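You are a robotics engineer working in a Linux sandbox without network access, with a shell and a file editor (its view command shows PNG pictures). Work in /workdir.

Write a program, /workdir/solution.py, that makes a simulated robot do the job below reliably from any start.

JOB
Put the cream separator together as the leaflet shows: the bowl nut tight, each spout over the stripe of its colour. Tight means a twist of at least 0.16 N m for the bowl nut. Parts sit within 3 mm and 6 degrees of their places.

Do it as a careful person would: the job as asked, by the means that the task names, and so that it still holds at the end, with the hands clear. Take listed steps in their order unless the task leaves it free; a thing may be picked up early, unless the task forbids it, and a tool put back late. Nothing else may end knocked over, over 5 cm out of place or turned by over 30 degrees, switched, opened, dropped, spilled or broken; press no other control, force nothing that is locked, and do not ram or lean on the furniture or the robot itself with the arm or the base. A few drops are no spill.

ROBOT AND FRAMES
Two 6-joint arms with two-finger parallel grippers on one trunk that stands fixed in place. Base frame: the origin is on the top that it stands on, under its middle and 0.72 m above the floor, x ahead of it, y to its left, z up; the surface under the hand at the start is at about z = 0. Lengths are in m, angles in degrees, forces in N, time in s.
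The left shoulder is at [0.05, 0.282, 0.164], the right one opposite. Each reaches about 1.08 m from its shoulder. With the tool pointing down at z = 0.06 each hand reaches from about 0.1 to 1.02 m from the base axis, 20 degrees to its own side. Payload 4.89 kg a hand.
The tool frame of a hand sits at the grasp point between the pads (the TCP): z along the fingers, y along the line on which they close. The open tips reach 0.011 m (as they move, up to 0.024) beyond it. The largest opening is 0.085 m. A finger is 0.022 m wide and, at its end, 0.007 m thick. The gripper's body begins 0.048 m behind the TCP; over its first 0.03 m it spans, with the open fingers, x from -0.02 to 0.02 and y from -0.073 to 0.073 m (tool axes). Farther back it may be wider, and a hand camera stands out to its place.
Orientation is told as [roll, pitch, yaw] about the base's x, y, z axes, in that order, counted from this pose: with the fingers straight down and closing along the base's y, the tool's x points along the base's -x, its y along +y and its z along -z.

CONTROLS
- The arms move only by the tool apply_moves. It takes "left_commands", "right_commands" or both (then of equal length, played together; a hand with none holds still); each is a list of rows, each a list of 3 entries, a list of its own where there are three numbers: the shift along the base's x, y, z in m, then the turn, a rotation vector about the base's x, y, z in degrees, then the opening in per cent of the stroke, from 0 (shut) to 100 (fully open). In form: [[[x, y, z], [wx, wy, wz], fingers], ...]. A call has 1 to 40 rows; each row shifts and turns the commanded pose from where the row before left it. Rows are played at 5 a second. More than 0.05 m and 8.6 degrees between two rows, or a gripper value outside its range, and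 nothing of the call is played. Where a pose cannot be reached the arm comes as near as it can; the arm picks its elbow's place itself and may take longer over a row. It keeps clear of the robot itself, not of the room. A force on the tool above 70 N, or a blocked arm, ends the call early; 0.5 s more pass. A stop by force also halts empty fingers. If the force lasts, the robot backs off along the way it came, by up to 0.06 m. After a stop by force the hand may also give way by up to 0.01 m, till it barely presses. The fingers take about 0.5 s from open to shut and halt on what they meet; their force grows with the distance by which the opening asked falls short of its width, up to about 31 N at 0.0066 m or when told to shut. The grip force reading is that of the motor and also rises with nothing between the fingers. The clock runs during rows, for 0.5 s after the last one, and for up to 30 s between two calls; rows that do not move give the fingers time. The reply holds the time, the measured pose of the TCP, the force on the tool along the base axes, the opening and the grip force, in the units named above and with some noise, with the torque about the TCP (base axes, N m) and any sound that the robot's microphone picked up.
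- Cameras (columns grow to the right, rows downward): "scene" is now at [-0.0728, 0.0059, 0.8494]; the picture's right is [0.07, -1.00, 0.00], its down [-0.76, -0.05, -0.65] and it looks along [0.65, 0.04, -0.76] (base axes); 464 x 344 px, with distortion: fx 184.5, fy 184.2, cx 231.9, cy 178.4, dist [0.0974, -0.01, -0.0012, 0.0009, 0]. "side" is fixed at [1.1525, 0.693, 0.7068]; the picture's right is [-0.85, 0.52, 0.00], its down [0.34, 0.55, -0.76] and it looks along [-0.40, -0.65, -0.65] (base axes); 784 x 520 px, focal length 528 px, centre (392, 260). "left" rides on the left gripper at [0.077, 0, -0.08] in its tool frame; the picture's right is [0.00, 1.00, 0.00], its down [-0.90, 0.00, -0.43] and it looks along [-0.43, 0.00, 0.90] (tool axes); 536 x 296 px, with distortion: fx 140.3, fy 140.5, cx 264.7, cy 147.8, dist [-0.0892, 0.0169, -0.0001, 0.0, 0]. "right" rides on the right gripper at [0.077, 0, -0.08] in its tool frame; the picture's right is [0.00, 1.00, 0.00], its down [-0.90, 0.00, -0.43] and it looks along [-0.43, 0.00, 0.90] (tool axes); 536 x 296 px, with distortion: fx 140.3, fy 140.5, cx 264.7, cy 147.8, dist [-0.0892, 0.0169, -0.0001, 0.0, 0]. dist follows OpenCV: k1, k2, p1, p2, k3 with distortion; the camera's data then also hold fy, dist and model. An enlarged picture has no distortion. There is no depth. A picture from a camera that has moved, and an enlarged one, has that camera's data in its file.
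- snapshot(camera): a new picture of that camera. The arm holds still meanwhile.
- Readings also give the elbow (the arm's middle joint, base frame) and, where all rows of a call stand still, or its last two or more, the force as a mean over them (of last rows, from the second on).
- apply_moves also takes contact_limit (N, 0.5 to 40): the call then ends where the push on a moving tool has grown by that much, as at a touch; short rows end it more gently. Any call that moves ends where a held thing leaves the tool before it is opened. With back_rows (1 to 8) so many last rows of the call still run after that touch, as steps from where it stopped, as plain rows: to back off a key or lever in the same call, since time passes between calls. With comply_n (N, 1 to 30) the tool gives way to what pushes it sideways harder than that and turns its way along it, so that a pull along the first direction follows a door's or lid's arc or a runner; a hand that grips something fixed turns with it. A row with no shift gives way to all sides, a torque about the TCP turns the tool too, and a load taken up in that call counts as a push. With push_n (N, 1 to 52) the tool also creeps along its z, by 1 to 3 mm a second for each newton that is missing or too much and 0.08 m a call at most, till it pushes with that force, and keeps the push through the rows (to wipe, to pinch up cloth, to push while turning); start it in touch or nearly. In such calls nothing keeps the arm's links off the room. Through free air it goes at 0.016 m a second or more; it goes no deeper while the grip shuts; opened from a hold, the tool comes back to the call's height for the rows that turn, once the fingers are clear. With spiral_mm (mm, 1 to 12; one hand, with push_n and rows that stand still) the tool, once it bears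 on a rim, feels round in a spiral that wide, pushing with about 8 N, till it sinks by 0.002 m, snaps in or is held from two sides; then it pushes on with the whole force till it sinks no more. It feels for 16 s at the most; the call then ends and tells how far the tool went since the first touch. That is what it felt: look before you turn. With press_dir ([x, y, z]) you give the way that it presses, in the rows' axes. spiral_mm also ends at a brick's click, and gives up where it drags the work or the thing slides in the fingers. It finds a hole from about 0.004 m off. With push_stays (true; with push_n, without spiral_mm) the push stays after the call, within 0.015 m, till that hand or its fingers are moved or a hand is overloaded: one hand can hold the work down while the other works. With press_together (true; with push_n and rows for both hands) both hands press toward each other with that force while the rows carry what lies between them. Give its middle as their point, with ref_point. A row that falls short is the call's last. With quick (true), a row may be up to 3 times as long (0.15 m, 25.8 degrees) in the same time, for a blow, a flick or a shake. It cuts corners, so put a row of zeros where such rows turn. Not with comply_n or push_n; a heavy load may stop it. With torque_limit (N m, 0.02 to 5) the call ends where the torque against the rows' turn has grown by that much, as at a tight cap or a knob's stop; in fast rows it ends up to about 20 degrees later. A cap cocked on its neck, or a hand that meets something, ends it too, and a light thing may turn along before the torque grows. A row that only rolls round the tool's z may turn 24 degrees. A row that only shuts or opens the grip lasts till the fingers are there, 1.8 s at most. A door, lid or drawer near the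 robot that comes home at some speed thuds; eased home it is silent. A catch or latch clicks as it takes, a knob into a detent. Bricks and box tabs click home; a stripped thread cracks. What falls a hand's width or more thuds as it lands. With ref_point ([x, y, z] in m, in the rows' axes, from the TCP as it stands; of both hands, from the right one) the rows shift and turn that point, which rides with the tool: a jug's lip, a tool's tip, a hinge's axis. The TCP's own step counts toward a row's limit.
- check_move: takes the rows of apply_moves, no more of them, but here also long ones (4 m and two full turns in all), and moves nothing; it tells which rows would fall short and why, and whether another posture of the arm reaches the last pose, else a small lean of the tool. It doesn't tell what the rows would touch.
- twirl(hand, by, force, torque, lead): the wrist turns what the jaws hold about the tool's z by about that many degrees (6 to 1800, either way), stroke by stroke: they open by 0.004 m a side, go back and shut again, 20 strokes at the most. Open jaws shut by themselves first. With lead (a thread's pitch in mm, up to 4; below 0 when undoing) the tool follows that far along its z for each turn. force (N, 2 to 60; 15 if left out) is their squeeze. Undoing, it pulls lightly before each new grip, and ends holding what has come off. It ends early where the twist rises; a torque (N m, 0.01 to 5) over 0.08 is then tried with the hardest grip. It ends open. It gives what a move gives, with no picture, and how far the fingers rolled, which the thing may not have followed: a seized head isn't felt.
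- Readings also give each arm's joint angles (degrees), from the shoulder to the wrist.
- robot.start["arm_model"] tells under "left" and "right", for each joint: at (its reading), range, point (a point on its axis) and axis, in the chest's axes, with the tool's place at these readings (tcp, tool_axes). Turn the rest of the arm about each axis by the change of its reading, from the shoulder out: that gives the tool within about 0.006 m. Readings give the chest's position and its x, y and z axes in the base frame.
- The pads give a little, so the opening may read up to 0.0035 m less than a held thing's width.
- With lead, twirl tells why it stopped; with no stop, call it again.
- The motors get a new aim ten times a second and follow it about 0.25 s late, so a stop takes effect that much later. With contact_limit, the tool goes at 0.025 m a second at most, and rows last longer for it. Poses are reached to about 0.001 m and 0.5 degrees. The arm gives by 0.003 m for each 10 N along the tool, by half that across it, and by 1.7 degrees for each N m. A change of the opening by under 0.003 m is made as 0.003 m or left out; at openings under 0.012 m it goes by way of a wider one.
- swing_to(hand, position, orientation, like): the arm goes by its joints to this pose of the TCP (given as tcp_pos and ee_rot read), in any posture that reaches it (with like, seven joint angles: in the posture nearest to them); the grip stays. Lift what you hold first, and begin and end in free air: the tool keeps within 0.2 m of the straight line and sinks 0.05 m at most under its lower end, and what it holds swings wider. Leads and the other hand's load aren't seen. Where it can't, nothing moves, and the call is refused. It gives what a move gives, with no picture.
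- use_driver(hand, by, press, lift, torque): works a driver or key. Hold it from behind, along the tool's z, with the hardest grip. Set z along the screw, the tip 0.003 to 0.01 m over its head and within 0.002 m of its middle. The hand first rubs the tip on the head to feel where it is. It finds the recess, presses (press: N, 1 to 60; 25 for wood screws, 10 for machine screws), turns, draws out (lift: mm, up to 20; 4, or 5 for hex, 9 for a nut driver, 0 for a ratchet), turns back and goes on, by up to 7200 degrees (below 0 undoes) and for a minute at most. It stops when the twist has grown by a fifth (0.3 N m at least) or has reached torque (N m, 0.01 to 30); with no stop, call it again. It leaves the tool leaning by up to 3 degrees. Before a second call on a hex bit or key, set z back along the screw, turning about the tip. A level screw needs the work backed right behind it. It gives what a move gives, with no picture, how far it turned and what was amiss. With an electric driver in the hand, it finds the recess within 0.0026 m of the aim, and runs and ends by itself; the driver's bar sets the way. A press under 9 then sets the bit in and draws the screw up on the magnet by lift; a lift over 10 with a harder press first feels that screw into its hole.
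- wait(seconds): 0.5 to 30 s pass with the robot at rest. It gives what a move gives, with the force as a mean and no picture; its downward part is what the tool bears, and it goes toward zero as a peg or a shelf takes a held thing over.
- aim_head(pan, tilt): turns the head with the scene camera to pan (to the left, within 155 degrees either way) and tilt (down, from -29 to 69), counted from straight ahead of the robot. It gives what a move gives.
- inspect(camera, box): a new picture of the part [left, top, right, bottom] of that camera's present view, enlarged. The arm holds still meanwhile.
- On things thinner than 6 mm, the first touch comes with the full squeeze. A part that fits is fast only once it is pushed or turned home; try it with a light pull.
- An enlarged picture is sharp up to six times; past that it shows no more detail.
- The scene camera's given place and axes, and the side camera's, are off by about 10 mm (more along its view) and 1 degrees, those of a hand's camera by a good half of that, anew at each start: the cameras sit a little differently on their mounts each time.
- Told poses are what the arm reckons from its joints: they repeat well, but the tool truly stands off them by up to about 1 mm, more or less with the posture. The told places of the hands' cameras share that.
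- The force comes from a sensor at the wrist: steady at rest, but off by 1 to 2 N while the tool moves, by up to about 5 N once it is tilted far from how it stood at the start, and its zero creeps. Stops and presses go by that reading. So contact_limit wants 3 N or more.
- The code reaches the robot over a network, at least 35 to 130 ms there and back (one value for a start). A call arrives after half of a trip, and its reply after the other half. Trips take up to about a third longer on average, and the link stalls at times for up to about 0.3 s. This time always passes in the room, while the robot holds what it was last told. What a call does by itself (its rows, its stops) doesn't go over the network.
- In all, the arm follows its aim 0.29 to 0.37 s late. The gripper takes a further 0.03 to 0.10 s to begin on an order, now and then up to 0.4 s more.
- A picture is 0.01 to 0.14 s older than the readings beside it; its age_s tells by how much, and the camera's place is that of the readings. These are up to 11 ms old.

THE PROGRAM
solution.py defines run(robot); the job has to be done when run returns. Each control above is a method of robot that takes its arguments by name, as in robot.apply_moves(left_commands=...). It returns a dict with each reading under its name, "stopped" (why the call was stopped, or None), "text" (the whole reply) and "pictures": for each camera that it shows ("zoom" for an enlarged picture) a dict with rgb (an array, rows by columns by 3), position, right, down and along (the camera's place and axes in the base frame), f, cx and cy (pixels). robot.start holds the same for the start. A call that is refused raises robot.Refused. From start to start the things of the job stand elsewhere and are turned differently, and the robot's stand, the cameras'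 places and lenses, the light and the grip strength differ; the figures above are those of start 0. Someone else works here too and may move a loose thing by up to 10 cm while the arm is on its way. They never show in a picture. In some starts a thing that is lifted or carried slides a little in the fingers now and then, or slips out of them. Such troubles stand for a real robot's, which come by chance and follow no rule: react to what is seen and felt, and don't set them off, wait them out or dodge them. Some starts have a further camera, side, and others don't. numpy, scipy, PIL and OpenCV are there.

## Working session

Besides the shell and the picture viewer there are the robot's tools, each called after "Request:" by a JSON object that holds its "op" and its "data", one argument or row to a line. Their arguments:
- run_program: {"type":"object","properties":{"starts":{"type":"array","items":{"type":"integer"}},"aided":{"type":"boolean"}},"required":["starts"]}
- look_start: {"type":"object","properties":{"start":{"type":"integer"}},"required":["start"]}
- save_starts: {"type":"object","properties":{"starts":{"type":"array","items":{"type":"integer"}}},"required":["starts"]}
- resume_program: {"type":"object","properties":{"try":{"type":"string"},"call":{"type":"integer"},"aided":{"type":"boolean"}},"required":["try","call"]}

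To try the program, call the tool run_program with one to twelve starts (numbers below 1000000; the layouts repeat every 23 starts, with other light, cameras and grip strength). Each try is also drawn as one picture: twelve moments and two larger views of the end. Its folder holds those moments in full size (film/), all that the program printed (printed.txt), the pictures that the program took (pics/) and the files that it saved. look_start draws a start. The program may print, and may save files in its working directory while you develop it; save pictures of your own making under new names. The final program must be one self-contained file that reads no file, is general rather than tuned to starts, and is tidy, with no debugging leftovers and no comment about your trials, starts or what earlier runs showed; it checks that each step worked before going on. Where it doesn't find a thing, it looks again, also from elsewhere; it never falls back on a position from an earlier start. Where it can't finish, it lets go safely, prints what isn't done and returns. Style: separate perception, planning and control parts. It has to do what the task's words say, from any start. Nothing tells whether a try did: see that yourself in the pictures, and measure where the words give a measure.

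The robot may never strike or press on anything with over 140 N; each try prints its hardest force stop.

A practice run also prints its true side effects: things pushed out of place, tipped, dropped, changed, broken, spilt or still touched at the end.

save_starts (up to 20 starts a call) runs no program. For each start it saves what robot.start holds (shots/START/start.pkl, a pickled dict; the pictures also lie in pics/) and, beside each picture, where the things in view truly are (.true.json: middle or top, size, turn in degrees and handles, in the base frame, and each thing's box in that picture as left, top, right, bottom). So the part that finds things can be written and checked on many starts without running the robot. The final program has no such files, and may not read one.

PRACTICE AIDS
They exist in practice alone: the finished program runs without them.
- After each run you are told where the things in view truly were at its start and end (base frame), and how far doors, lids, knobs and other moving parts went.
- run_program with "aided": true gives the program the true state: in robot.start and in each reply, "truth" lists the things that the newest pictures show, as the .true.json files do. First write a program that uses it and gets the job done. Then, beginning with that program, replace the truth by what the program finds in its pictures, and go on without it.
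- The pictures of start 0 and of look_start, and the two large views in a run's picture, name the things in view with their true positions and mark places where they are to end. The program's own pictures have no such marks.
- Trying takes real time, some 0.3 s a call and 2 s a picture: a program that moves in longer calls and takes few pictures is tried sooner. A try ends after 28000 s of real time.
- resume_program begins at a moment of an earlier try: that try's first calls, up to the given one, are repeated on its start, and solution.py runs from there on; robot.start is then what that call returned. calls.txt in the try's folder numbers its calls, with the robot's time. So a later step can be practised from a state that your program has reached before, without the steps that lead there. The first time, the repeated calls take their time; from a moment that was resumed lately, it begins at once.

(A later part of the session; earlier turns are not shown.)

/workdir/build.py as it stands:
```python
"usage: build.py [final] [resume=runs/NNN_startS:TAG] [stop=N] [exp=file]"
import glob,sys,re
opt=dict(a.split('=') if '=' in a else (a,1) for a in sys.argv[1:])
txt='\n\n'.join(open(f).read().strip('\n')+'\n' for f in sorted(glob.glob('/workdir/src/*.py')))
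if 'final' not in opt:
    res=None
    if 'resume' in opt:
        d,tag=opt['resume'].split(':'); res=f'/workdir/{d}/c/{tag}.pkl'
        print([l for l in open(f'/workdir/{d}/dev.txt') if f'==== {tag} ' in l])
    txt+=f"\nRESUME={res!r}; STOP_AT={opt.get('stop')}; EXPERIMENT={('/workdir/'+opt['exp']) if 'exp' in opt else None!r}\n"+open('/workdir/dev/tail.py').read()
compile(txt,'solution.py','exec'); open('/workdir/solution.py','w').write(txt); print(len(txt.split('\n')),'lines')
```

```bash
cd /workdir && wc -l src/* dev/*.py build.py
```

```text
    11 src/00_head.py
   242 src/10_geometry.py
    73 src/20_parts.py
   120 src/25_job.py
   151 src/30_vision.py
   116 src/35_fit.py
   275 src/40_scene.py
    65 src/50_arm.py
   127 src/55_room.py
   173 src/60_plan.py
   113 src/70_hand.py
   167 src/75_crew.py
   203 src/80_fitter.py
    84 src/90_job.py
    57 dev/base.py
    46 dev/exp.py
    19 dev/g1.py
    16 dev/g2.py
    31 dev/g3.py
    24 dev/g4.py
   109 dev/geo.py
    10 dev/l1.py
    24 dev/l2.py
     2 dev/load.py
    17 dev/mont.py
    20 dev/off.py
     9 dev/ov.py
    16 dev/prof0.py
    34 dev/rep.py
    22 dev/sum.py
    15 dev/t1.py
   112 dev/tail.py
    11 build.py
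  2514 total
```

```bash
cd /workdir && cat src/00_head* src/10_geometry* src/20_parts* src/25_job*
```

```text
"""Puts a cream separator together with a two-armed robot."""

import heapq
from copy import copy
from dataclasses import dataclass, field, replace
from functools import cached_property, lru_cache
from itertools import product

import cv2
import numpy as np
from scipy.spatial.transform import Rotation
# --------------------------------------------------------------------------- geometry

MM = 0.001
UP = np.array([0.0, 0.0, 1.0])
DOWN = np.diag([-1.0, 1.0, -1.0])


def unit(v):
    return v / np.linalg.norm(v, axis=-1, keepdims=True)


def turn(axis, degrees):
    return Rotation.from_euler(axis, degrees, degrees=True).as_matrix()


def spin(vector):
    """The rotation matrix of a rotation vector in radians."""
    return Rotation.from_rotvec(vector).as_matrix()


def between(a, b):
    """The shortest rotation that takes direction a to direction b."""
    return Rotation.align_vectors([b], [a])[0].as_matrix()


def angle(a, b):
    return float(np.degrees(np.arccos(np.clip(unit(a) @ unit(b), -1, 1))))


def wrap(degrees):
    return (degrees + 180) % 360 - 180


def heading(v):
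    return float(np.degrees(np.arctan2(v[1], v[0])))


def level(degrees):
    """The level unit vector with that heading."""
    return np.array([np.cos(np.radians(degrees)), np.sin(np.radians(degrees)), 0.0])


def gap(a, b):
    """The distance between two points as seen from above."""
    return float(np.hypot(a[0] - b[0], a[1] - b[1]))


def tool_axes(yaw, pitch=0.0, roll=0.0):
    """The axes of a tool that points down. A pitch above 0 leans the fingers away from the camera."""
    return turn("z", yaw) @ spin(np.radians([roll, -pitch, 0])) @ DOWN


def tool_angles(R):
    """The yaw, pitch and roll that tool_axes takes to these axes."""
    _, _, z, w = Rotation.from_matrix(R @ DOWN).as_quat()
    yaw = wrap(2 * np.degrees(np.arctan2(z, w)))
    lean = Rotation.from_matrix(turn("z", -yaw) @ R @ DOWN).as_rotvec(degrees=True)
    return np.array([yaw, -lean[1], lean[0]])


def drum(bottom, radius, height):
    """Points on the two rims of an upright cylinder."""
    rim = np.array([level(degrees) for degrees in range(0, 360, 20)]) * radius + bottom
    return np.vstack([rim, rim + UP * height])


class Pose:
    """A place p and the axes R (as columns) of a frame."""

    def __init__(self, p=(0, 0, 0), R=None):
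        self.p = np.array(p, float)
        self.R = np.eye(3) if R is None else np.array(R, float)

    def __mul__(self, other):
        return Pose(self.p + self.R @ other.p, self.R @ other.R)

    def inverse(self):
        return Pose(-self.R.T @ self.p, self.R.T)

    def out(self, points):
        return np.asarray(points) @ self.R.T + self.p

    def into(self, points):
        return (np.asarray(points) - self.p) @ self.R

    def shifted(self, shift):
        return Pose(self.p + shift, self.R)

    def raised(self, height):
        return self.shifted(UP * height)

    def apart(self, other):
        """How far two poses differ: their distance, and that of a turn on a lever of 50 mm."""
        return np.linalg.norm(self.p - other.p) + 0.05 * Rotation.from_matrix(self.R.T @ other.R).magnitude()

    @property
    def axis(self):
        return self.R[:, 2]

    @property
    def tilt(self):
        return angle(self.axis, UP)

    @property
    def yaw(self):
        return heading(self.R[:, 0])


class Lathe:
    """A turned solid. Its outline is (radius, height) in mm, counter-clockwise; a third entry 0
    marks a corner that shows only as an outline."""

    def __init__(self, outline):
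        self.corners = np.array([c[:2] for c in outline], float) * MM
        self.sharp = np.array([len(c) == 2 and c[0] > 0 for c in outline])
        self.sides = np.roll(self.corners, -1, axis=0) - self.corners
        self.normals = unit(self.sides)[:, ::-1] * [1, -1]
        self.real = self.corners[:, 0] + np.roll(self.corners[:, 0], -1) > 0

    @staticmethod
    def _round(rz, phi):
        rz = np.broadcast_to(rz, (len(phi), 2))
        return np.column_stack([rz[:, 0] * np.cos(phi), rz[:, 0] * np.sin(phi), rz[:, 1]])

    def edges(self, eye, spacing):
        """Points on the rims and on the outline as seen from eye, with tangents and normals."""
        found = []
        for k in np.flatnonzero(self.corners[:, 0] > 0):
            count = max(10, int(2 * np.pi * self.corners[k, 0] / spacing))
            phi = (np.arange(count) + 0.37 * k) * 2 * np.pi / count
            if not self.sharp[k]:
                rays = eye - self._round(self.corners[k], phi)
                phi = phi[np.prod([(self._round(self.normals[j], phi) * rays).sum(1) for j in (k - 1, k)], axis=0) < 0]
            found.append((self._round(self.corners[k], phi), self._round((1, 0), phi + np.pi / 2),
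                          self._round(unit(self.normals[k] + self.normals[k - 1]), phi)))
        for k in np.flatnonzero(self.real):
            corner, side, normal = self.corners[k], self.sides[k], self.normals[k]
            count = int(np.linalg.norm(side) / spacing)
            reach = normal[0] * np.hypot(eye[0], eye[1])
            need = normal[0] * corner[0] - normal[1] * (eye[2] - corner[1])
            if count and abs(need) < abs(reach):
                along = corner + side * (np.arange(count)[:, None] + 0.5) / count
                for sign in (-1, 1):
                    phi = np.full(count, np.arctan2(eye[1], eye[0]) + sign * np.arccos(need / reach))
                    found.append((self._round(along, phi), self._round(unit(side), phi), self._round(normal, phi)))
        return [np.vstack(column) for column in zip(*found)]

    def surface(self, spacing):
        """Points spread evenly over the surface, with their normals."""
        found = []
        for k in np.flatnonzero(self.real):
            rows = max(1, round(np.linalg.norm(self.sides[k]) / spacing))
            for row in range(rows):
                rz = self.corners[k] + self.sides[k] * (row + 0.5) / rows
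                count = max(4, int(2 * np.pi * rz[0] / spacing))
                phi = (np.arange(count) + 0.37 * row) * 2 * np.pi / count
                found.append((self._round(rz, phi), self._round(self.normals[k], phi)))
        return [np.vstack(column) for column in zip(*found)]

    def hides(self, points, eye):
        """Whether the solid lies between each point and the eye."""
        ray = eye - points
        (r0, z0), (dr, dz) = self.corners[self.real].T, self.sides[self.real].T
        dz = np.where(np.abs(dz) < 1e-6, 1e-6, dz)
        share0, share1 = (points[:, 2:] - z0) / dz, ray[:, 2:] / dz
        wide0, wide1 = r0 + dr * share0, dr * share1
        a = (ray[:, :2] ** 2).sum(1, keepdims=True) - wide1 ** 2
        b = (ray[:, :2] * points[:, :2]).sum(1, keepdims=True) - wide0 * wide1
        c = (points[:, :2] ** 2).sum(1, keepdims=True) - wide0 ** 2
        hidden = np.zeros(len(points), bool)
        with np.errstate(invalid="ignore", divide="ignore"):
            root = np.sqrt(b * b - a * c)
            for t in ((-b - root) / a, (-b + root) / a):
                share = share0 + t * share1
                hidden |= ((t > 0) & (t < 1) & (share >= 0) & (share <= 1)).any(1)
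        return hidden

    def distance(self, points):
        """How far the points lie outside the solid; below 0 within it."""
        rz = np.column_stack([np.hypot(points[:, 0], points[:, 1]), points[:, 2]])[:, None] - self.corners
        share = np.clip((rz * self.sides).sum(2) / (self.sides ** 2).sum(1), 0, 1)
        far = np.linalg.norm(rz - share[..., None] * self.sides, axis=2)[:, self.real].min(1)
        dr, dz = self.sides.T
        crossed = ((rz[..., 1] > 0) != (rz[..., 1] > dz)) & ((rz[..., 0] * dz - rz[..., 1] * dr) * dz < 0)
        return np.where(crossed.sum(1) % 2, -far, far)


class Block:
    """A box between two corners, given in m."""

    def __init__(self, low, high):
        self.low, self.high = np.array(low, float), np.array(high, float)

    @property
    def corners(self):
        return np.array(list(product(*zip(self.low, self.high))))

    def _grid(self, spacing):
        """Points all over the box, and for each the faces that it lies on (-1, 0 or 1 along each axis)."""
        counts = np.ceil((self.high - self.low) / spacing).astype(int)
        index = np.indices(counts + 1).reshape(3, -1).T
        return self.low + (self.high - self.low) * index / counts, (index == counts) * 1.0 - (index == 0)

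    def edges(self, eye, spacing):
        points, faces = self._grid(spacing)
        on = np.abs(faces).sum(1) == 2
        return points[on], 1 - np.abs(faces[on]), unit(faces[on])

    def surface(self, spacing):
        points, faces = self._grid(spacing)
        on = faces.any(1)
        return points[on], unit(faces[on])

    def hides(self, points, eye):
        ray = eye - points
        t = (np.array([self.low, self.high])[:, None] - points) / np.where(ray == 0, 1e-9, ray)
        enter, leave = t.min(0).max(1), t.max(0).min(1)
        return (enter < leave) & (leave > 0) & (enter < 1)

    def distance(self, points):
        beyond = np.maximum(self.low - points, points - self.high)
        return np.linalg.norm(np.maximum(beyond, 0), axis=1) + np.minimum(beyond.max(1), 0)


class Shape:
    """A rigid body made of solids, each given alone or as (solid, its pose in the body)."""

    def __init__(self, *pieces, spacing=0.004):
        self.pieces = [piece if isinstance(piece, tuple) else (piece, Pose()) for piece in pieces]
        skins = [(place, *solid.surface(spacing)) for solid, place in self.pieces]
        self.skin = np.vstack([place.out(points) for place, points, _ in skins])
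        self.normals = np.vstack([normals @ place.R.T for place, _, normals in skins])
        self.bounds = Block(self.skin.min(0) - spacing / 2, self.skin.max(0) + spacing / 2)
        self.middle = (self.bounds.low + self.bounds.high) / 2
        self.radius = np.linalg.norm(self.skin - self.middle, axis=1).max() + spacing

    @cached_property
    def parts(self):
        return [Shape(piece) for piece in self.pieces]

    def distance(self, points):
        return np.min([solid.distance(place.into(points)) for solid, place in self.pieces], axis=0)
# --------------------------------------------------------------------------- models: the gripper and the parts

STROKE = 0.0853


def finger_reach(width):
    """How far the finger tips stand out beyond the TCP at an opening."""
    return float(min(0.0241, np.sqrt(0.05715 ** 2 - (width / 2 - 0.0052) ** 2) - 0.0321))


def finger_blocks(width, grown=0.0):
    """Boxes in the tool frame that cover the fingers and the palm; the two pads come first."""
    tip, half = finger_reach(width), width / 2
    one = [((-0.011, half, tip - 0.038), (0.011, half + 0.0075, tip)),
           ((-0.009, half + 0.002, tip - 0.04), (0.009, half + 0.014, tip - 0.013)),
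           ((-0.02, half, tip - 0.055), (0.02, half + 0.018, tip - 0.037)),
           ((-0.014, half + 0.018, tip - 0.055), (0.014, half + 0.033, tip - 0.037)),
           ((-0.02, min(half, 0.014), -0.095), (0.02, min(half + 0.055, 0.074), tip - 0.052))]
    boxes = [box for lo, hi in one for box in ((lo, hi), ((lo[0], -hi[1], lo[2]), (hi[0], -lo[1], hi[2])))]
    boxes.append(((-0.022, -0.045, -0.08), (0.022, 0.045, -0.048)))
    return [Block(np.array(lo) - grown, np.array(hi) + grown) for lo, hi in boxes]


HOUSING = [Block((-0.034, -0.034, -0.125), (0.034, 0.034, -0.082)),
           Block((0.064, -0.018, -0.12), (0.102, 0.018, -0.078)),
           Block((0.034, -0.01, -0.132), (0.07, 0.01, -0.105)),
           Block((-0.058, -0.022, -0.125), (-0.034, 0.022, -0.073))]


def spout(height):
    """The outlet tube of a spout; it points along the part's x."""
    return Lathe([(0, 0), (9.4, 0, 0), (9.4, 70), (6.4, 70), (6.4, 60, 0), (0, 60)]), Pose(
        (0.0475, 0, height * MM), turn("y", 90))


def post(radius, height):
    return Lathe([(0, 0), (radius, 0), (radius, height), (0, height)])


BASE = Shape(Lathe([(0, 0), (70, 0), (70, 10), (62.3, 13.8, 0), (62, 58, 0), (57.5, 66.5, 0), (54, 70.2),
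                    (44.4, 70.2, 0), (44.4, 73, 0), (42, 76.3), (4.5, 76.3, 0), (4.5, 85.7, 0), (2.5, 89.7, 0),
                    (0, 90.5)]))
FOOT = Shape(Lathe([(0, 0), (15, 0, 0), (15, 10, 0), (36, 11), (36, 15.6), (29, 15.6, 0), (29, 17.7), (27, 19.7),
                    (5.8, 19.7, 0), (5.8, 80.7), (6, 93, 0), (5, 96), (0, 96)]))
RING = Shape(Lathe([(30, 0), (35.5, 0), (35.5, 4.8), (30, 4.8)]), spacing=0.003)
DISTRIBUTOR = Shape(Lathe([(6.5, 0, 0), (26, 0), (26, 2), (16.3, 15), (11, 15, 0), (11, 52, 0), (9, 58), (6.5, 58)]))
DISC = Shape(Lathe([(11.6, 16.5), (11.6, 14.5, 0), (26, 0, 0), (29, 0), (29, 2), (16.5, 16.5)]))
TOP_CONE = Shape(Lathe([(26, 0, 0), (29, 0), (29, 2), (16.5, 16.5), (14.8, 16.5, 0), (14.8, 27), (11.6, 27),
                        (11.6, 14.5, 0)]))
HOOD = Shape(Lathe([(33, 0, 0), (35.5, 0), (35.5, 34.5), (19.5, 51.5), (19.5, 62.7), (18.5, 63.7), (6.8, 63.7),
                    (6.8, 60, 0), (17, 60, 0), (17, 50, 0), (33, 33, 0)]))
NUT = Shape(Lathe([(6.3, 0), (14.7, 0), (14.7, 13.2), (6.3, 13.2)]), spacing=0.003)
MILK_SPOUT = Shape(Lathe([(44.7, 0, 0), (48.6, 0), (48.6, 86.3), (44.7, 86.3), (44.7, 64, 0), (40, 64, 0), (24.3, 83),
                          (24.3, 80, 0), (40, 61, 0), (44.7, 61, 0)]), spout(73))
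CREAM_SPOUT = Shape(Lathe([(44, 0, 0), (44, 6.4, 0), (48.6, 6.4), (48.6, 34), (44.9, 34), (44.9, 10, 0), (38, 10, 0),
                           (20, 21), (20, 18, 0), (38, 7, 0), (41, 7, 0), (41, 0, 0)]), spout(20))
CHAMBER = Shape(Lathe([(0, 0), (44, 0, 0), (44, 6.6, 0), (48.5, 6.6), (48.5, 44.6), (44.8, 44.6), (44.8, 10.6), (0, 10.6)]))
FLOAT = Shape(Lathe([(0, 0), (39, 0), (39, 10.7), (8, 13.4), (8, 26.5), (5.9, 28.4), (0, 28.4)]))
TANK = Shape(Lathe([(0, 0), (44, 0, 0), (44, 7, 0), (52, 7, 0), (75, 25, 0), (88, 45, 0), (92.1, 80.5), (88.8, 80.5),
                    (85, 47, 0), (72, 27, 0), (48.5, 10.3), (11.8, 10.3, 0), (11.8, 32.5), (8, 32.5), (5.6, 28, 0),
                    (5.6, 10.2, 0), (0, 10.2)]), spacing=0.005)
STOPPER = Shape(Lathe([(0, 0), (3, 0), (5, 5, 0), (5, 60, 0), (0, 60)]),
                Lathe([(0, 60), (6.5, 60), (11, 65, 0), (11, 80, 0), (8, 83), (0, 83)]), spacing=0.003)
HOLDER = Shape(Lathe([(5.9, 0, 0), (24, 0), (24, 28.2), (5.9, 28.2)]))
PEG = Shape(post(13, 28))
RAILS = Shape(Block((-0.04, -0.024, 0), (0.04, -0.016, 0.012)), Block((-0.04, 0.016, 0), (0.04, 0.024, 0.012)))
LEAFLET = Shape(Block((-0.003, -0.211, 0), (0, 0.211, 0.3)), spacing=0.012)
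LEAFLET_ROOM = Shape(Block((-0.008, -0.216, 0), (0.005, 0.216, 0.305)), spacing=0.1)
DASHER = Shape(Lathe([(0, 131), (28, 131, 0), (28, 137), (15, 137, 0), (15, 158.5), (4, 158.5), (4, 137, 0), (0, 137)]))
DASHER_BLADES = Shape(post(58, 143), spacing=0.02)
OPEN_HAND = Shape(*finger_blocks(STROKE), *HOUSING, spacing=0.03)
TURNING_HAND = Shape(Lathe([(0, -160), (106, -160), (106, -76), (78, -76), (78, -28), (58, -28), (58, -13), (36, -13),
                            (36, 24), (0, 24)]), spacing=0.02)
# --------------------------------------------------------------------------- models: how parts are held and where they go

BOARD = 0.010
KNOB = 0.0725
THREAD_LEAD = 0.00175
NUT_RUN = 0.011


@dataclass(frozen=True)
class Grip:
    """A way to hold a part. The pads close to a width round a point at some height in the part: on its axis,
    or on its wall at a radius. That point lies some depth behind their tips and aside from their middle."""
    height: float
    depth: float
    width: float
    opening: float
    pitches: tuple
    radius: float = 0.0
    aside: float = 0.0
    drop: float = 0.0
    fits: bool = True

    @property
    def squeeze(self):
        return max(0.0, self.width - 0.012)

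    def point(self, pitch):
        """The held point in the tool's frame."""
        return np.array([np.sign(pitch) * self.aside, 0, finger_reach(self.width) - self.depth])

    def tool(self, azimuth, pitch, wall=1):
        """The tool's pose in the part's frame."""
        R = tool_axes(azimuth, pitch)
        return Pose(UP * self.height + R[:, 1] * wall * self.radius - R @ self.point(pitch), R)


def either(*pitches):
    return tuple(signed for pitch in pitches for signed in dict.fromkeys((pitch, -pitch)))


def wall_grip(rim):
    return Grip(rim, 0.010, 0.005, 0.016, (-20, -10, 20, 10, -30, 30, 0), radius=0.0467)


RIM_GRIPS = (Grip(0.001, 0.005, 0.058, 0.070, either(0, 10, 20, 30), drop=0.024),
             Grip(0.001, 0.005, 0.058, 0.070, either(42, 50), aside=0.005, drop=0.024))


@dataclass(eq=False)
class Kind:
    """A kind of thing: its shape, its colour as log(red / green) and log(blue / green), and its grips.
    It waits with its bottom at some height, maybe on a perch."""
    name: str
    shape: Shape
    hue: tuple
    grips: tuple = ()
    count: int = 1
    height: float = BOARD
    perch: Shape = None
    has_tube: bool = False

    @property
    def body(self):
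        return self.shape.parts[0] if self.has_tube else self.shape


STEEL, BRASS = (0.12, -0.12), (0.35, -0.56)
base = Kind("stand", BASE, (0.43, -0.14))
foot = Kind("bowl foot", FOOT, STEEL, (Grip(0.070, 0.016, 0.012, 0.040, either(0, 10, 20, 30)),))
ring = Kind("rubber ring", RING, (0.68, -0.23), height=0.022, perch=RAILS, grips=tuple(
    Grip(height, 0, 0.0055, 0.015, either(48, 43), radius=0.03275, aside=0.011, drop=0.012) for height in (-0.0015, 0.0007)))
distributor = Kind("distributor", DISTRIBUTOR, BRASS, (Grip(0.042, 0.016, 0.022, 0.045, either(0, 10, 20, 30)),))
disc = Kind("cone disc", DISC, STEEL, RIM_GRIPS, count=8, height=0.022, perch=PEG)
top_cone = Kind("green top cone", TOP_CONE, (-0.22, -0.35), height=0.022, perch=PEG,
                grips=(Grip(0.0225, 0.004, 0.0296, 0.045, either(0, 10, 18)), *RIM_GRIPS))
hood = Kind("bowl hood", HOOD, STEEL, (Grip(0.0595, 0.005, 0.0387, 0.055, either(0, 10, 20)),
                                       Grip(0.026, 0.007, 0.0707, STROKE, either(20, 30))))
nut = Kind("bowl nut", NUT, BRASS, (Grip(0.007, 0.005, 0.0294, 0.045, (0,)),
                                    Grip(0.009, 0.004, 0.0294, 0.045, either(12, 24), aside=0.003, fits=False)))
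milk_spout = Kind("blue spout", MILK_SPOUT, (-0.12, 0.09), (wall_grip(0.0863),), has_tube=True)
cream_spout = Kind("yellow spout", CREAM_SPOUT, (0.26, -0.66), (wall_grip(0.034),), has_tube=True)
chamber = Kind("float chamber", CHAMBER, STEEL, (wall_grip(0.0446),))
tin_float = Kind("float", FLOAT, STEEL, (Grip(0.0215, 0.005, 0.016, 0.032, either(0, 10, 20, 28)),
                                         Grip(0.0215, 0.005, 0.016, 0.032, either(42), aside=0.005)))
tank = Kind("milk tank", TANK, (0.06, -0.05), (Grip(0.023, 0.008, 0.0239, 0.040, either(0, 10, 18)),))
stopper = Kind("stopper", STOPPER, STEEL,
               (Grip(KNOB, 0.0055, 0.022, 0.040, either(45, 55, 35, 65, 20), aside=-0.005),
                Grip(KNOB, 0.0055, 0.022, 0.040, either(90), fits=False)), height=0.0)
holder = Kind("stopper's holder", HOLDER, (0.22, -0.14))
dasher = Kind("dasher", DASHER, (0.19, -0.12), height=0.0)
ON_BOARD = (foot, ring, distributor, disc, top_cone, hood, nut, milk_spout, cream_spout, chamber, tin_float, tank, holder)
HOOD_HOLD = Grip(0.0175, 0.008, 0.0707, STROKE, (75, 79))


@dataclass
class Step:
    """A step of the leaflet. The part goes onto another one; its bottom meets that one's mouth on its way
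    down to the seat (both counted from the stand's bottom). A screwed part is turned on by some degrees.
    A step is blind if the part hides the mouth from the hand's camera."""
    kind: Kind
    onto: Kind
    mouth: float
    seat: float
    screw: float = 0.0
    blind: bool = False


STEPS = (Step(foot, base, 0.0905, 0.0761),
         Step(ring, foot, 0.101, 0.0917),
         Step(distributor, foot, 0.1721, 0.0957),
         *(Step(disc, distributor, 0.1721, 0.098 + 0.00315 * k) for k in range(disc.count)),
         Step(top_cone, distributor, 0.1721, 0.1227),
         Step(hood, foot, 0.1721, 0.0975),
         Step(nut, foot, 0.174, 0.172, screw=150),
         Step(milk_spout, base, 0.0783, 0.070),
         Step(cream_spout, milk_spout, 0.1563, 0.1502),
         Step(chamber, cream_spout, 0.1842, 0.178),
         Step(tin_float, chamber, 0.1984, 0.1884),
         Step(tank, chamber, 0.2226, 0.2159, blind=True),
         Step(stopper, tank, 0.2484, 0.2261))
```

```bash
cd /workdir && cat src/30_vision* src/35_fit*
```

```text
# --------------------------------------------------------------------------- perception: pictures

def sample(image, uv):
    """The image's values at the pixels uv (any leading shape)."""
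    flat = uv.reshape(-1, 2).astype(np.float32)
    count, columns = len(flat), 4096
    if count > columns:
        flat = np.pad(flat, ((0, -count % columns), (0, 0))).reshape(-1, columns, 2)
    else:
        flat = np.pad(flat, ((0, 1), (0, 0)))[None]
    values = cv2.remap(image, flat, None, cv2.INTER_LINEAR, borderMode=cv2.BORDER_CONSTANT)
    return values.reshape(-1, *image.shape[2:])[:count].reshape(uv.shape[:-1] + image.shape[2:])


class View:
    """An undistorted picture with its camera, and the hand that carries the camera."""

    def __init__(self, picture, mount=None, tool=None, width=0.085):
        self.rgb = np.asarray(picture["rgb"])[..., :3].astype(np.float32)
        axes = np.column_stack([picture["right"], picture["down"], picture["along"]])
        self.told = Pose(picture["position"], Rotation.from_matrix(axes).as_matrix())
        self.f, self.centre = picture["f"], np.array([picture["cx"], picture["cy"]]) - 0.5
        self.size = np.array(self.rgb.shape[1::-1])
        self.tool, self.width = tool, width
        self._slopes, self._fields = None, {}
        self.mount(mount or Pose())

    def mount(self, mount):
        """Takes the camera to sit that far off its told place."""
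        self.camera, self._mask = self.told * mount, None

    def project(self, points):
        q = self.camera.into(points)
        return q[..., :2] / np.maximum(q[..., 2:], 1e-3) * self.f + self.centre

    def pixel_size(self, point):
        return max(self.camera.into(point)[2], 0.02) / self.f

    def frames(self, points, margin):
        """Whether the points lie in the picture, by a margin in pixels."""
        uv = self.project(points)
        return ((uv >= margin) & (uv < self.size - margin)).all(-1) & (self.camera.into(points)[..., 2] > 0.02)

    def shows(self, points):
        """Whether the points lie in the picture and are not behind the fingers."""
        shown = self.frames(points, 3)
        if self.tool is not None and shown.any():
            column, row = self.project(points[shown]).astype(int).T
            eye, inside = self.tool.into(self.camera.p), self.tool.into(points[shown])
            doubtful = np.flatnonzero(self.finger_mask[row, column])
            hidden = np.zeros(len(inside), bool)
            for block in finger_blocks(self.width, 0.0015) if len(doubtful) else ():
                hidden[doubtful] |= block.hides(inside[doubtful], eye)
            shown[shown] = ~hidden
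        return shown

    @property
    def finger_mask(self):
        if self._mask is None:
            self._mask = np.zeros(self.rgb.shape[:2], np.uint8)
            for block in finger_blocks(self.width, 0.0015):
                outline = np.clip(self.project(self.tool.out(block.surface(1.0)[0])), -1e4, 1e4)
                cv2.fillConvexPoly(self._mask, cv2.convexHull(outline.astype(np.int32)), 1)
        return self._mask

    @property
    def slopes(self):
        """Slopes of brightness and of two colour differences, along columns and along rows."""
        if self._slopes is None:
            log = np.log(self.rgb + 12)
            grey = cv2.GaussianBlur(log.mean(2), (0, 0), 0.8)
            hues = cv2.GaussianBlur(np.diff(log, axis=2), (0, 0), 1.1) * 1.5
            planes = np.dstack([grey, hues])
            self._slopes = [cv2.Scharr(planes, cv2.CV_32F, *way, scale=1 / 32) for way in ((1, 0), (0, 1))]
            strength = np.sqrt(sum((s ** 2).sum(2) for s in self._slopes))
            self.noise = max(0.004, float(np.percentile(strength[::3, ::3], 35)))
        return self._slopes

    def field(self, blur):
        """How clearly an edge runs through each pixel, as cosine and sine of twice its normal's angle."""
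        blur = max(0.5, round(blur * 2) / 2)
        if blur not in self._fields:
            gx, gy = self.slopes
            xx, yy, xy = (gx * gx).sum(2), (gy * gy).sum(2), (gx * gy).sum(2)
            raw = np.dstack([xx - yy, 2 * xy]) / (xx + yy + (4 * self.noise) ** 2)[..., None]
            self._fields[blur] = cv2.GaussianBlur(raw, (0, 0), blur)
        return self._fields[blur]

    def normals(self, points, tangents):
        along = unit(self.project(points + tangents * 1e-4) - self.project(points) + 1e-12)
        return along[:, ::-1] * [1, -1]

    def visible(self, points, normals, solids):
        """Whether the points can be seen past the solids, given as (shape, pose)."""
        seen = self.shows(points)
        lifted, rays = points + normals * 0.00008, unit(points - self.camera.p)
        for shape, pose in solids:
            aside = np.linalg.norm(np.cross(rays, pose.out(shape.middle) - self.camera.p), axis=1)
            for solid, place in shape.pieces:
                doubtful = seen & (aside < shape.radius)
                if doubtful.any():
                    frame = pose * place
                    seen[doubtful] = ~solid.hides(frame.into(lifted[doubtful]), frame.into(self.camera.p))
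        return seen

    def edges(self, shape, pose, spacing, others=()):
        """The points and tangents of the edges of a shape that this picture should show."""
        found = []
        for solid, place in shape.pieces:
            frame = pose * place
            points, tangents, normals = solid.edges(frame.into(self.camera.p), spacing)
            found.append((frame.out(points), tangents @ frame.R.T, normals @ frame.R.T))
        points, tangents, normals = (np.vstack(column) for column in zip(*found))
        seen = self.visible(points, normals, [(shape, pose), *others])
        return points[seen], tangents[seen]

    def colours(self, shape, pose, others=()):
        """The colours of the picture where it should show the shape's surface."""
        points, normals = pose.out(shape.skin), shape.normals @ pose.R.T
        facing = (unit(self.camera.p - points) * normals).sum(1) > 0.3
        points, normals = points[facing], normals[facing]
        return sample(self.rgb, self.project(points[self.visible(points, normals, [(shape, pose), *others])]))

    def agreement(self, points, tangents, blur, shifts=np.zeros((1, 3))):
        """For each shift and each edge point, how clearly the picture has that edge there (-1 to 1)."""
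        n = self.normals(points, tangents)
        doubled = np.column_stack([n[:, 0] ** 2 - n[:, 1] ** 2, 2 * n[:, 0] * n[:, 1]]).astype(np.float32)
        q = self.camera.into(points).astype(np.float32)[None] + (shifts @ self.camera.R).astype(np.float32)[:, None]
        uv = q[..., :2] * (self.f / np.maximum(q[..., 2:], 1e-3)) + self.centre.astype(np.float32)
        return np.einsum("knc,nc->kn", sample(self.field(blur), uv), doubled)

    def offsets(self, points, tangents, span):
        """For each edge point the distance in pixels to the picture's edge within span, how sure that
        is, and the change of that distance with the point's place."""
        uv, n = self.project(points), self.normals(points, tangents)
        steps = np.arange(-span, span + 0.01, 0.5)
        line = uv[:, None] + steps[:, None] * n[:, None]
        strip = line[:, :, None] + np.array([-1.5, 0, 1.5])[:, None] * (n[:, ::-1] * [1, -1])[:, None, None]
        gx, gy = (sample(s, strip).mean(2) for s in self.slopes)
        nx, ny = n[:, 0, None, None], n[:, 1, None, None]
        across = np.linalg.norm(gx * nx + gy * ny, axis=2)
        aslant = np.linalg.norm(gx * ny - gy * nx, axis=2)[:, 1:-1]
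        left, middle, right = across[:, :-2], across[:, 1:-1], across[:, 2:]
        sure = middle ** 2 / (middle ** 2 + (3 * self.noise) ** 2)
        sure *= (middle >= left) & (middle > right) & (aslant < 0.6 * middle)
        best = np.argmax(sure * middle ** 0.25 * np.exp(-(steps[1:-1] / span) ** 2), axis=1)
        left, middle, right, sure = (a[np.arange(len(best)), best] for a in (left, middle, right, sure))
        offset = steps[1:-1][best] + 0.25 * (left - right) / np.minimum(left - 2 * middle + right, -1e-9)
        q = self.camera.into(points)
        slope = np.column_stack([n, -(n * q[:, :2]).sum(1) / q[:, 2]]) * self.f / q[:, 2:]
        return np.where(sure > 0, offset, 0), sure, slope @ self.camera.R.T
# --------------------------------------------------------------------------- perception: fitting shapes to pictures


@dataclass
class Fit:
    """Where a shape lies, and the share of its edges that the pictures confirm."""
    pose: Pose
    support: float
    count: int


def spread(shift, tilt=0.0, yaw=0.0):
    """How far a pose may be off: along three axes in mm, then about them in degrees."""
    return np.concatenate([np.broadcast_to(shift, 3) * MM, np.radians([*np.broadcast_to(tilt, 2), yaw])]) + 1e-7


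def edge_terms(view, shape, pose, frame, span, others=()):
    """The normal equations of the small shift and turn, in a frame, that bring the shape's edges onto
    those of the picture; then how many edge points were found, and how many were looked for."""
    spacing = max(3 * view.pixel_size(frame.p), 0.0012)
    points, tangents = view.edges(shape, pose, spacing, others)
    if len(points) < 6:
        return np.zeros((6, 6)), np.zeros(6), 0.0, 0
    offsets, sure, slopes = view.offsets(points, tangents, span + 0.5)
    weights = sure * np.clip(1 - (offsets / span) ** 2, 0, 1) ** 2
    rows = np.hstack([slopes @ frame.R, np.cross(points - frame.p, slopes) @ frame.R])
    return (rows.T * weights) @ rows, rows.T @ (weights * offsets), weights.sum(), len(points)


def fit(views, shape, pose, leeway, others=(), frame=None, reach=0.002):
    """Moves a shape onto the pictures' edges that lie within some reach of its own. Its leeway counts
    in the frame, if one is given."""
    frame, moved = frame or Pose(pose.out(shape.middle)), np.zeros(6)
    for within in np.geomspace(reach, 0.0005, 3 + int(reach / 0.001)).tolist() + [0.0005]:
        spans = [np.clip(round(2 * within / view.pixel_size(frame.p)) / 2, 2, 20) for view in views]
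        terms = [edge_terms(view, shape, pose, frame, span, others) for view, span in zip(views, spans)]
        matrix, pull, found, count = (sum(column) for column in zip(*terms))
        trust = 16 / np.mean(spans) ** 2 * min(1.0, 60 / max(found, 1.0))
        step = np.linalg.solve(trust * matrix + np.diag(leeway ** -2), trust * pull - moved / leeway ** 2)
        moved += step
        pose = frame * Pose(step[:3], spin(step[3:])) * frame.inverse() * pose
    return Fit(pose, found / (count + 4), count)


def scan(views, shape, pose, shifts, step, others=()):
    """How well the pictures agree with the shape at each shift of its pose."""
    total, count = np.zeros(len(shifts)), 12
    for view in views:
        size = view.pixel_size(pose.out(shape.middle))
        points, tangents = view.edges(shape, pose, max(4 * size, min(shape.radius / 5, 0.012)), others)
        if len(points):
            total += view.agreement(points, tangents, 0.45 * step / size, shifts).sum(1)
            count += len(points)
    return total / count


def lattice(spans, step):
    """Shifts on a grid, within so much to either side along the three axes."""
    return np.array(list(product(*(np.arange(-int(span / step), int(span / step) + 1) * step for span in spans))))


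def locate(views, shape, poses, spans, leeway, others=(), frame=None, step=0.001):
    """Fits a shape that lies near one of some poses, within a span along each of the base's axes."""
    if not views:
        return Fit(poses[0], 0.0, 0)
    step = max(step, max(spans) / 10, 1.5 * min(view.pixel_size(poses[0].out(shape.middle)) for view in views))
    shifts = lattice(spans, step)
    scores = [scan(views, shape, pose, shifts, step, others) for pose in poses]
    fits = []
    for k in np.argsort([-score.max() for score in scores])[:3]:
        shift = shifts[scores[k].argmax()]
        fits.append(fit(views, shape, poses[k].shifted(shift), leeway, others, frame and frame.shifted(shift), 1.3 * step))
    return max(fits, key=lambda found: found.support)


def sweep(views, shape, rests, region, wanted, is_free):
    """The likeliest free poses of a shape that lies in a region (a block) in one of the poses of rest."""
    step = float(np.clip(shape.radius / 14, 0.002, 0.004))
    shifts, cell = lattice((10 * step, 10 * step, 0), step * 0.999), 21 * step
    peaks = []
    for x, y in product(*(np.arange(region.low[k] + cell / 2, region.high[k] + cell / 2, cell) for k in (0, 1))):
        near = [view for view in views if view.frames((x, y, rests[0].p[2]), -15)]
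        for rest in rests if near else ():
            pose = rest.shifted((x, y, 0))
            scores = scan(near, shape, pose, shifts, step)
            peaks.append((scores.max(), pose.shifted(shifts[scores.argmax()])))
    best = []
    for _, pose in sorted(peaks, key=lambda peak: -peak[0]):
        if len(best) < wanted and all(gap(pose.p, p.p) > 0.012 or angle(pose.axis, p.axis) > 30 for p in best):
            best += [pose] * is_free(pose)
    return best


def calibrate(views, shape, pose, mount):
    """The camera's true seat on its hand and the shape's pose, from views of it from several sides."""
    leeway = np.concatenate([spread((30, 30, 0.05)), spread(8, 0.8, 0.8)])
    own, moved = [], np.zeros(12)
    for view in views:
        view.mount(mount)
        own.append(locate([view], shape, [pose], (0.03, 0.03, 0.012), spread(20)).pose)
    for span in (2, 4, 3, 2, 2, 1.5):
        matrix, pull = np.diag(leeway ** -2), -moved / leeway ** 2
        for view, seen in zip(views, own):
            terms = edge_terms(view, shape, seen, Pose(seen.p), span)
            R, lever = view.camera.R, np.cross(np.eye(3), seen.p - view.camera.p)
            rows = np.hstack([np.eye(6), -np.block([[R, -lever @ R], [np.zeros((3, 3)), R]])])
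            trust = 4 * min(1.0, 60 / max(terms[2], 1.0))
            matrix += trust * rows.T @ terms[0] @ rows
            pull += trust * rows.T @ (terms[1] + terms[0][:, :3] @ (seen.p - pose.p))
        step = np.linalg.solve(matrix, pull)
        moved += step
        pose, mount = pose.shifted(step[:3]), mount * Pose(step[6:9], spin(step[9:]))
        own = [pose] * len(views)
        for view in views:
            view.mount(mount)
    return mount, pose
```

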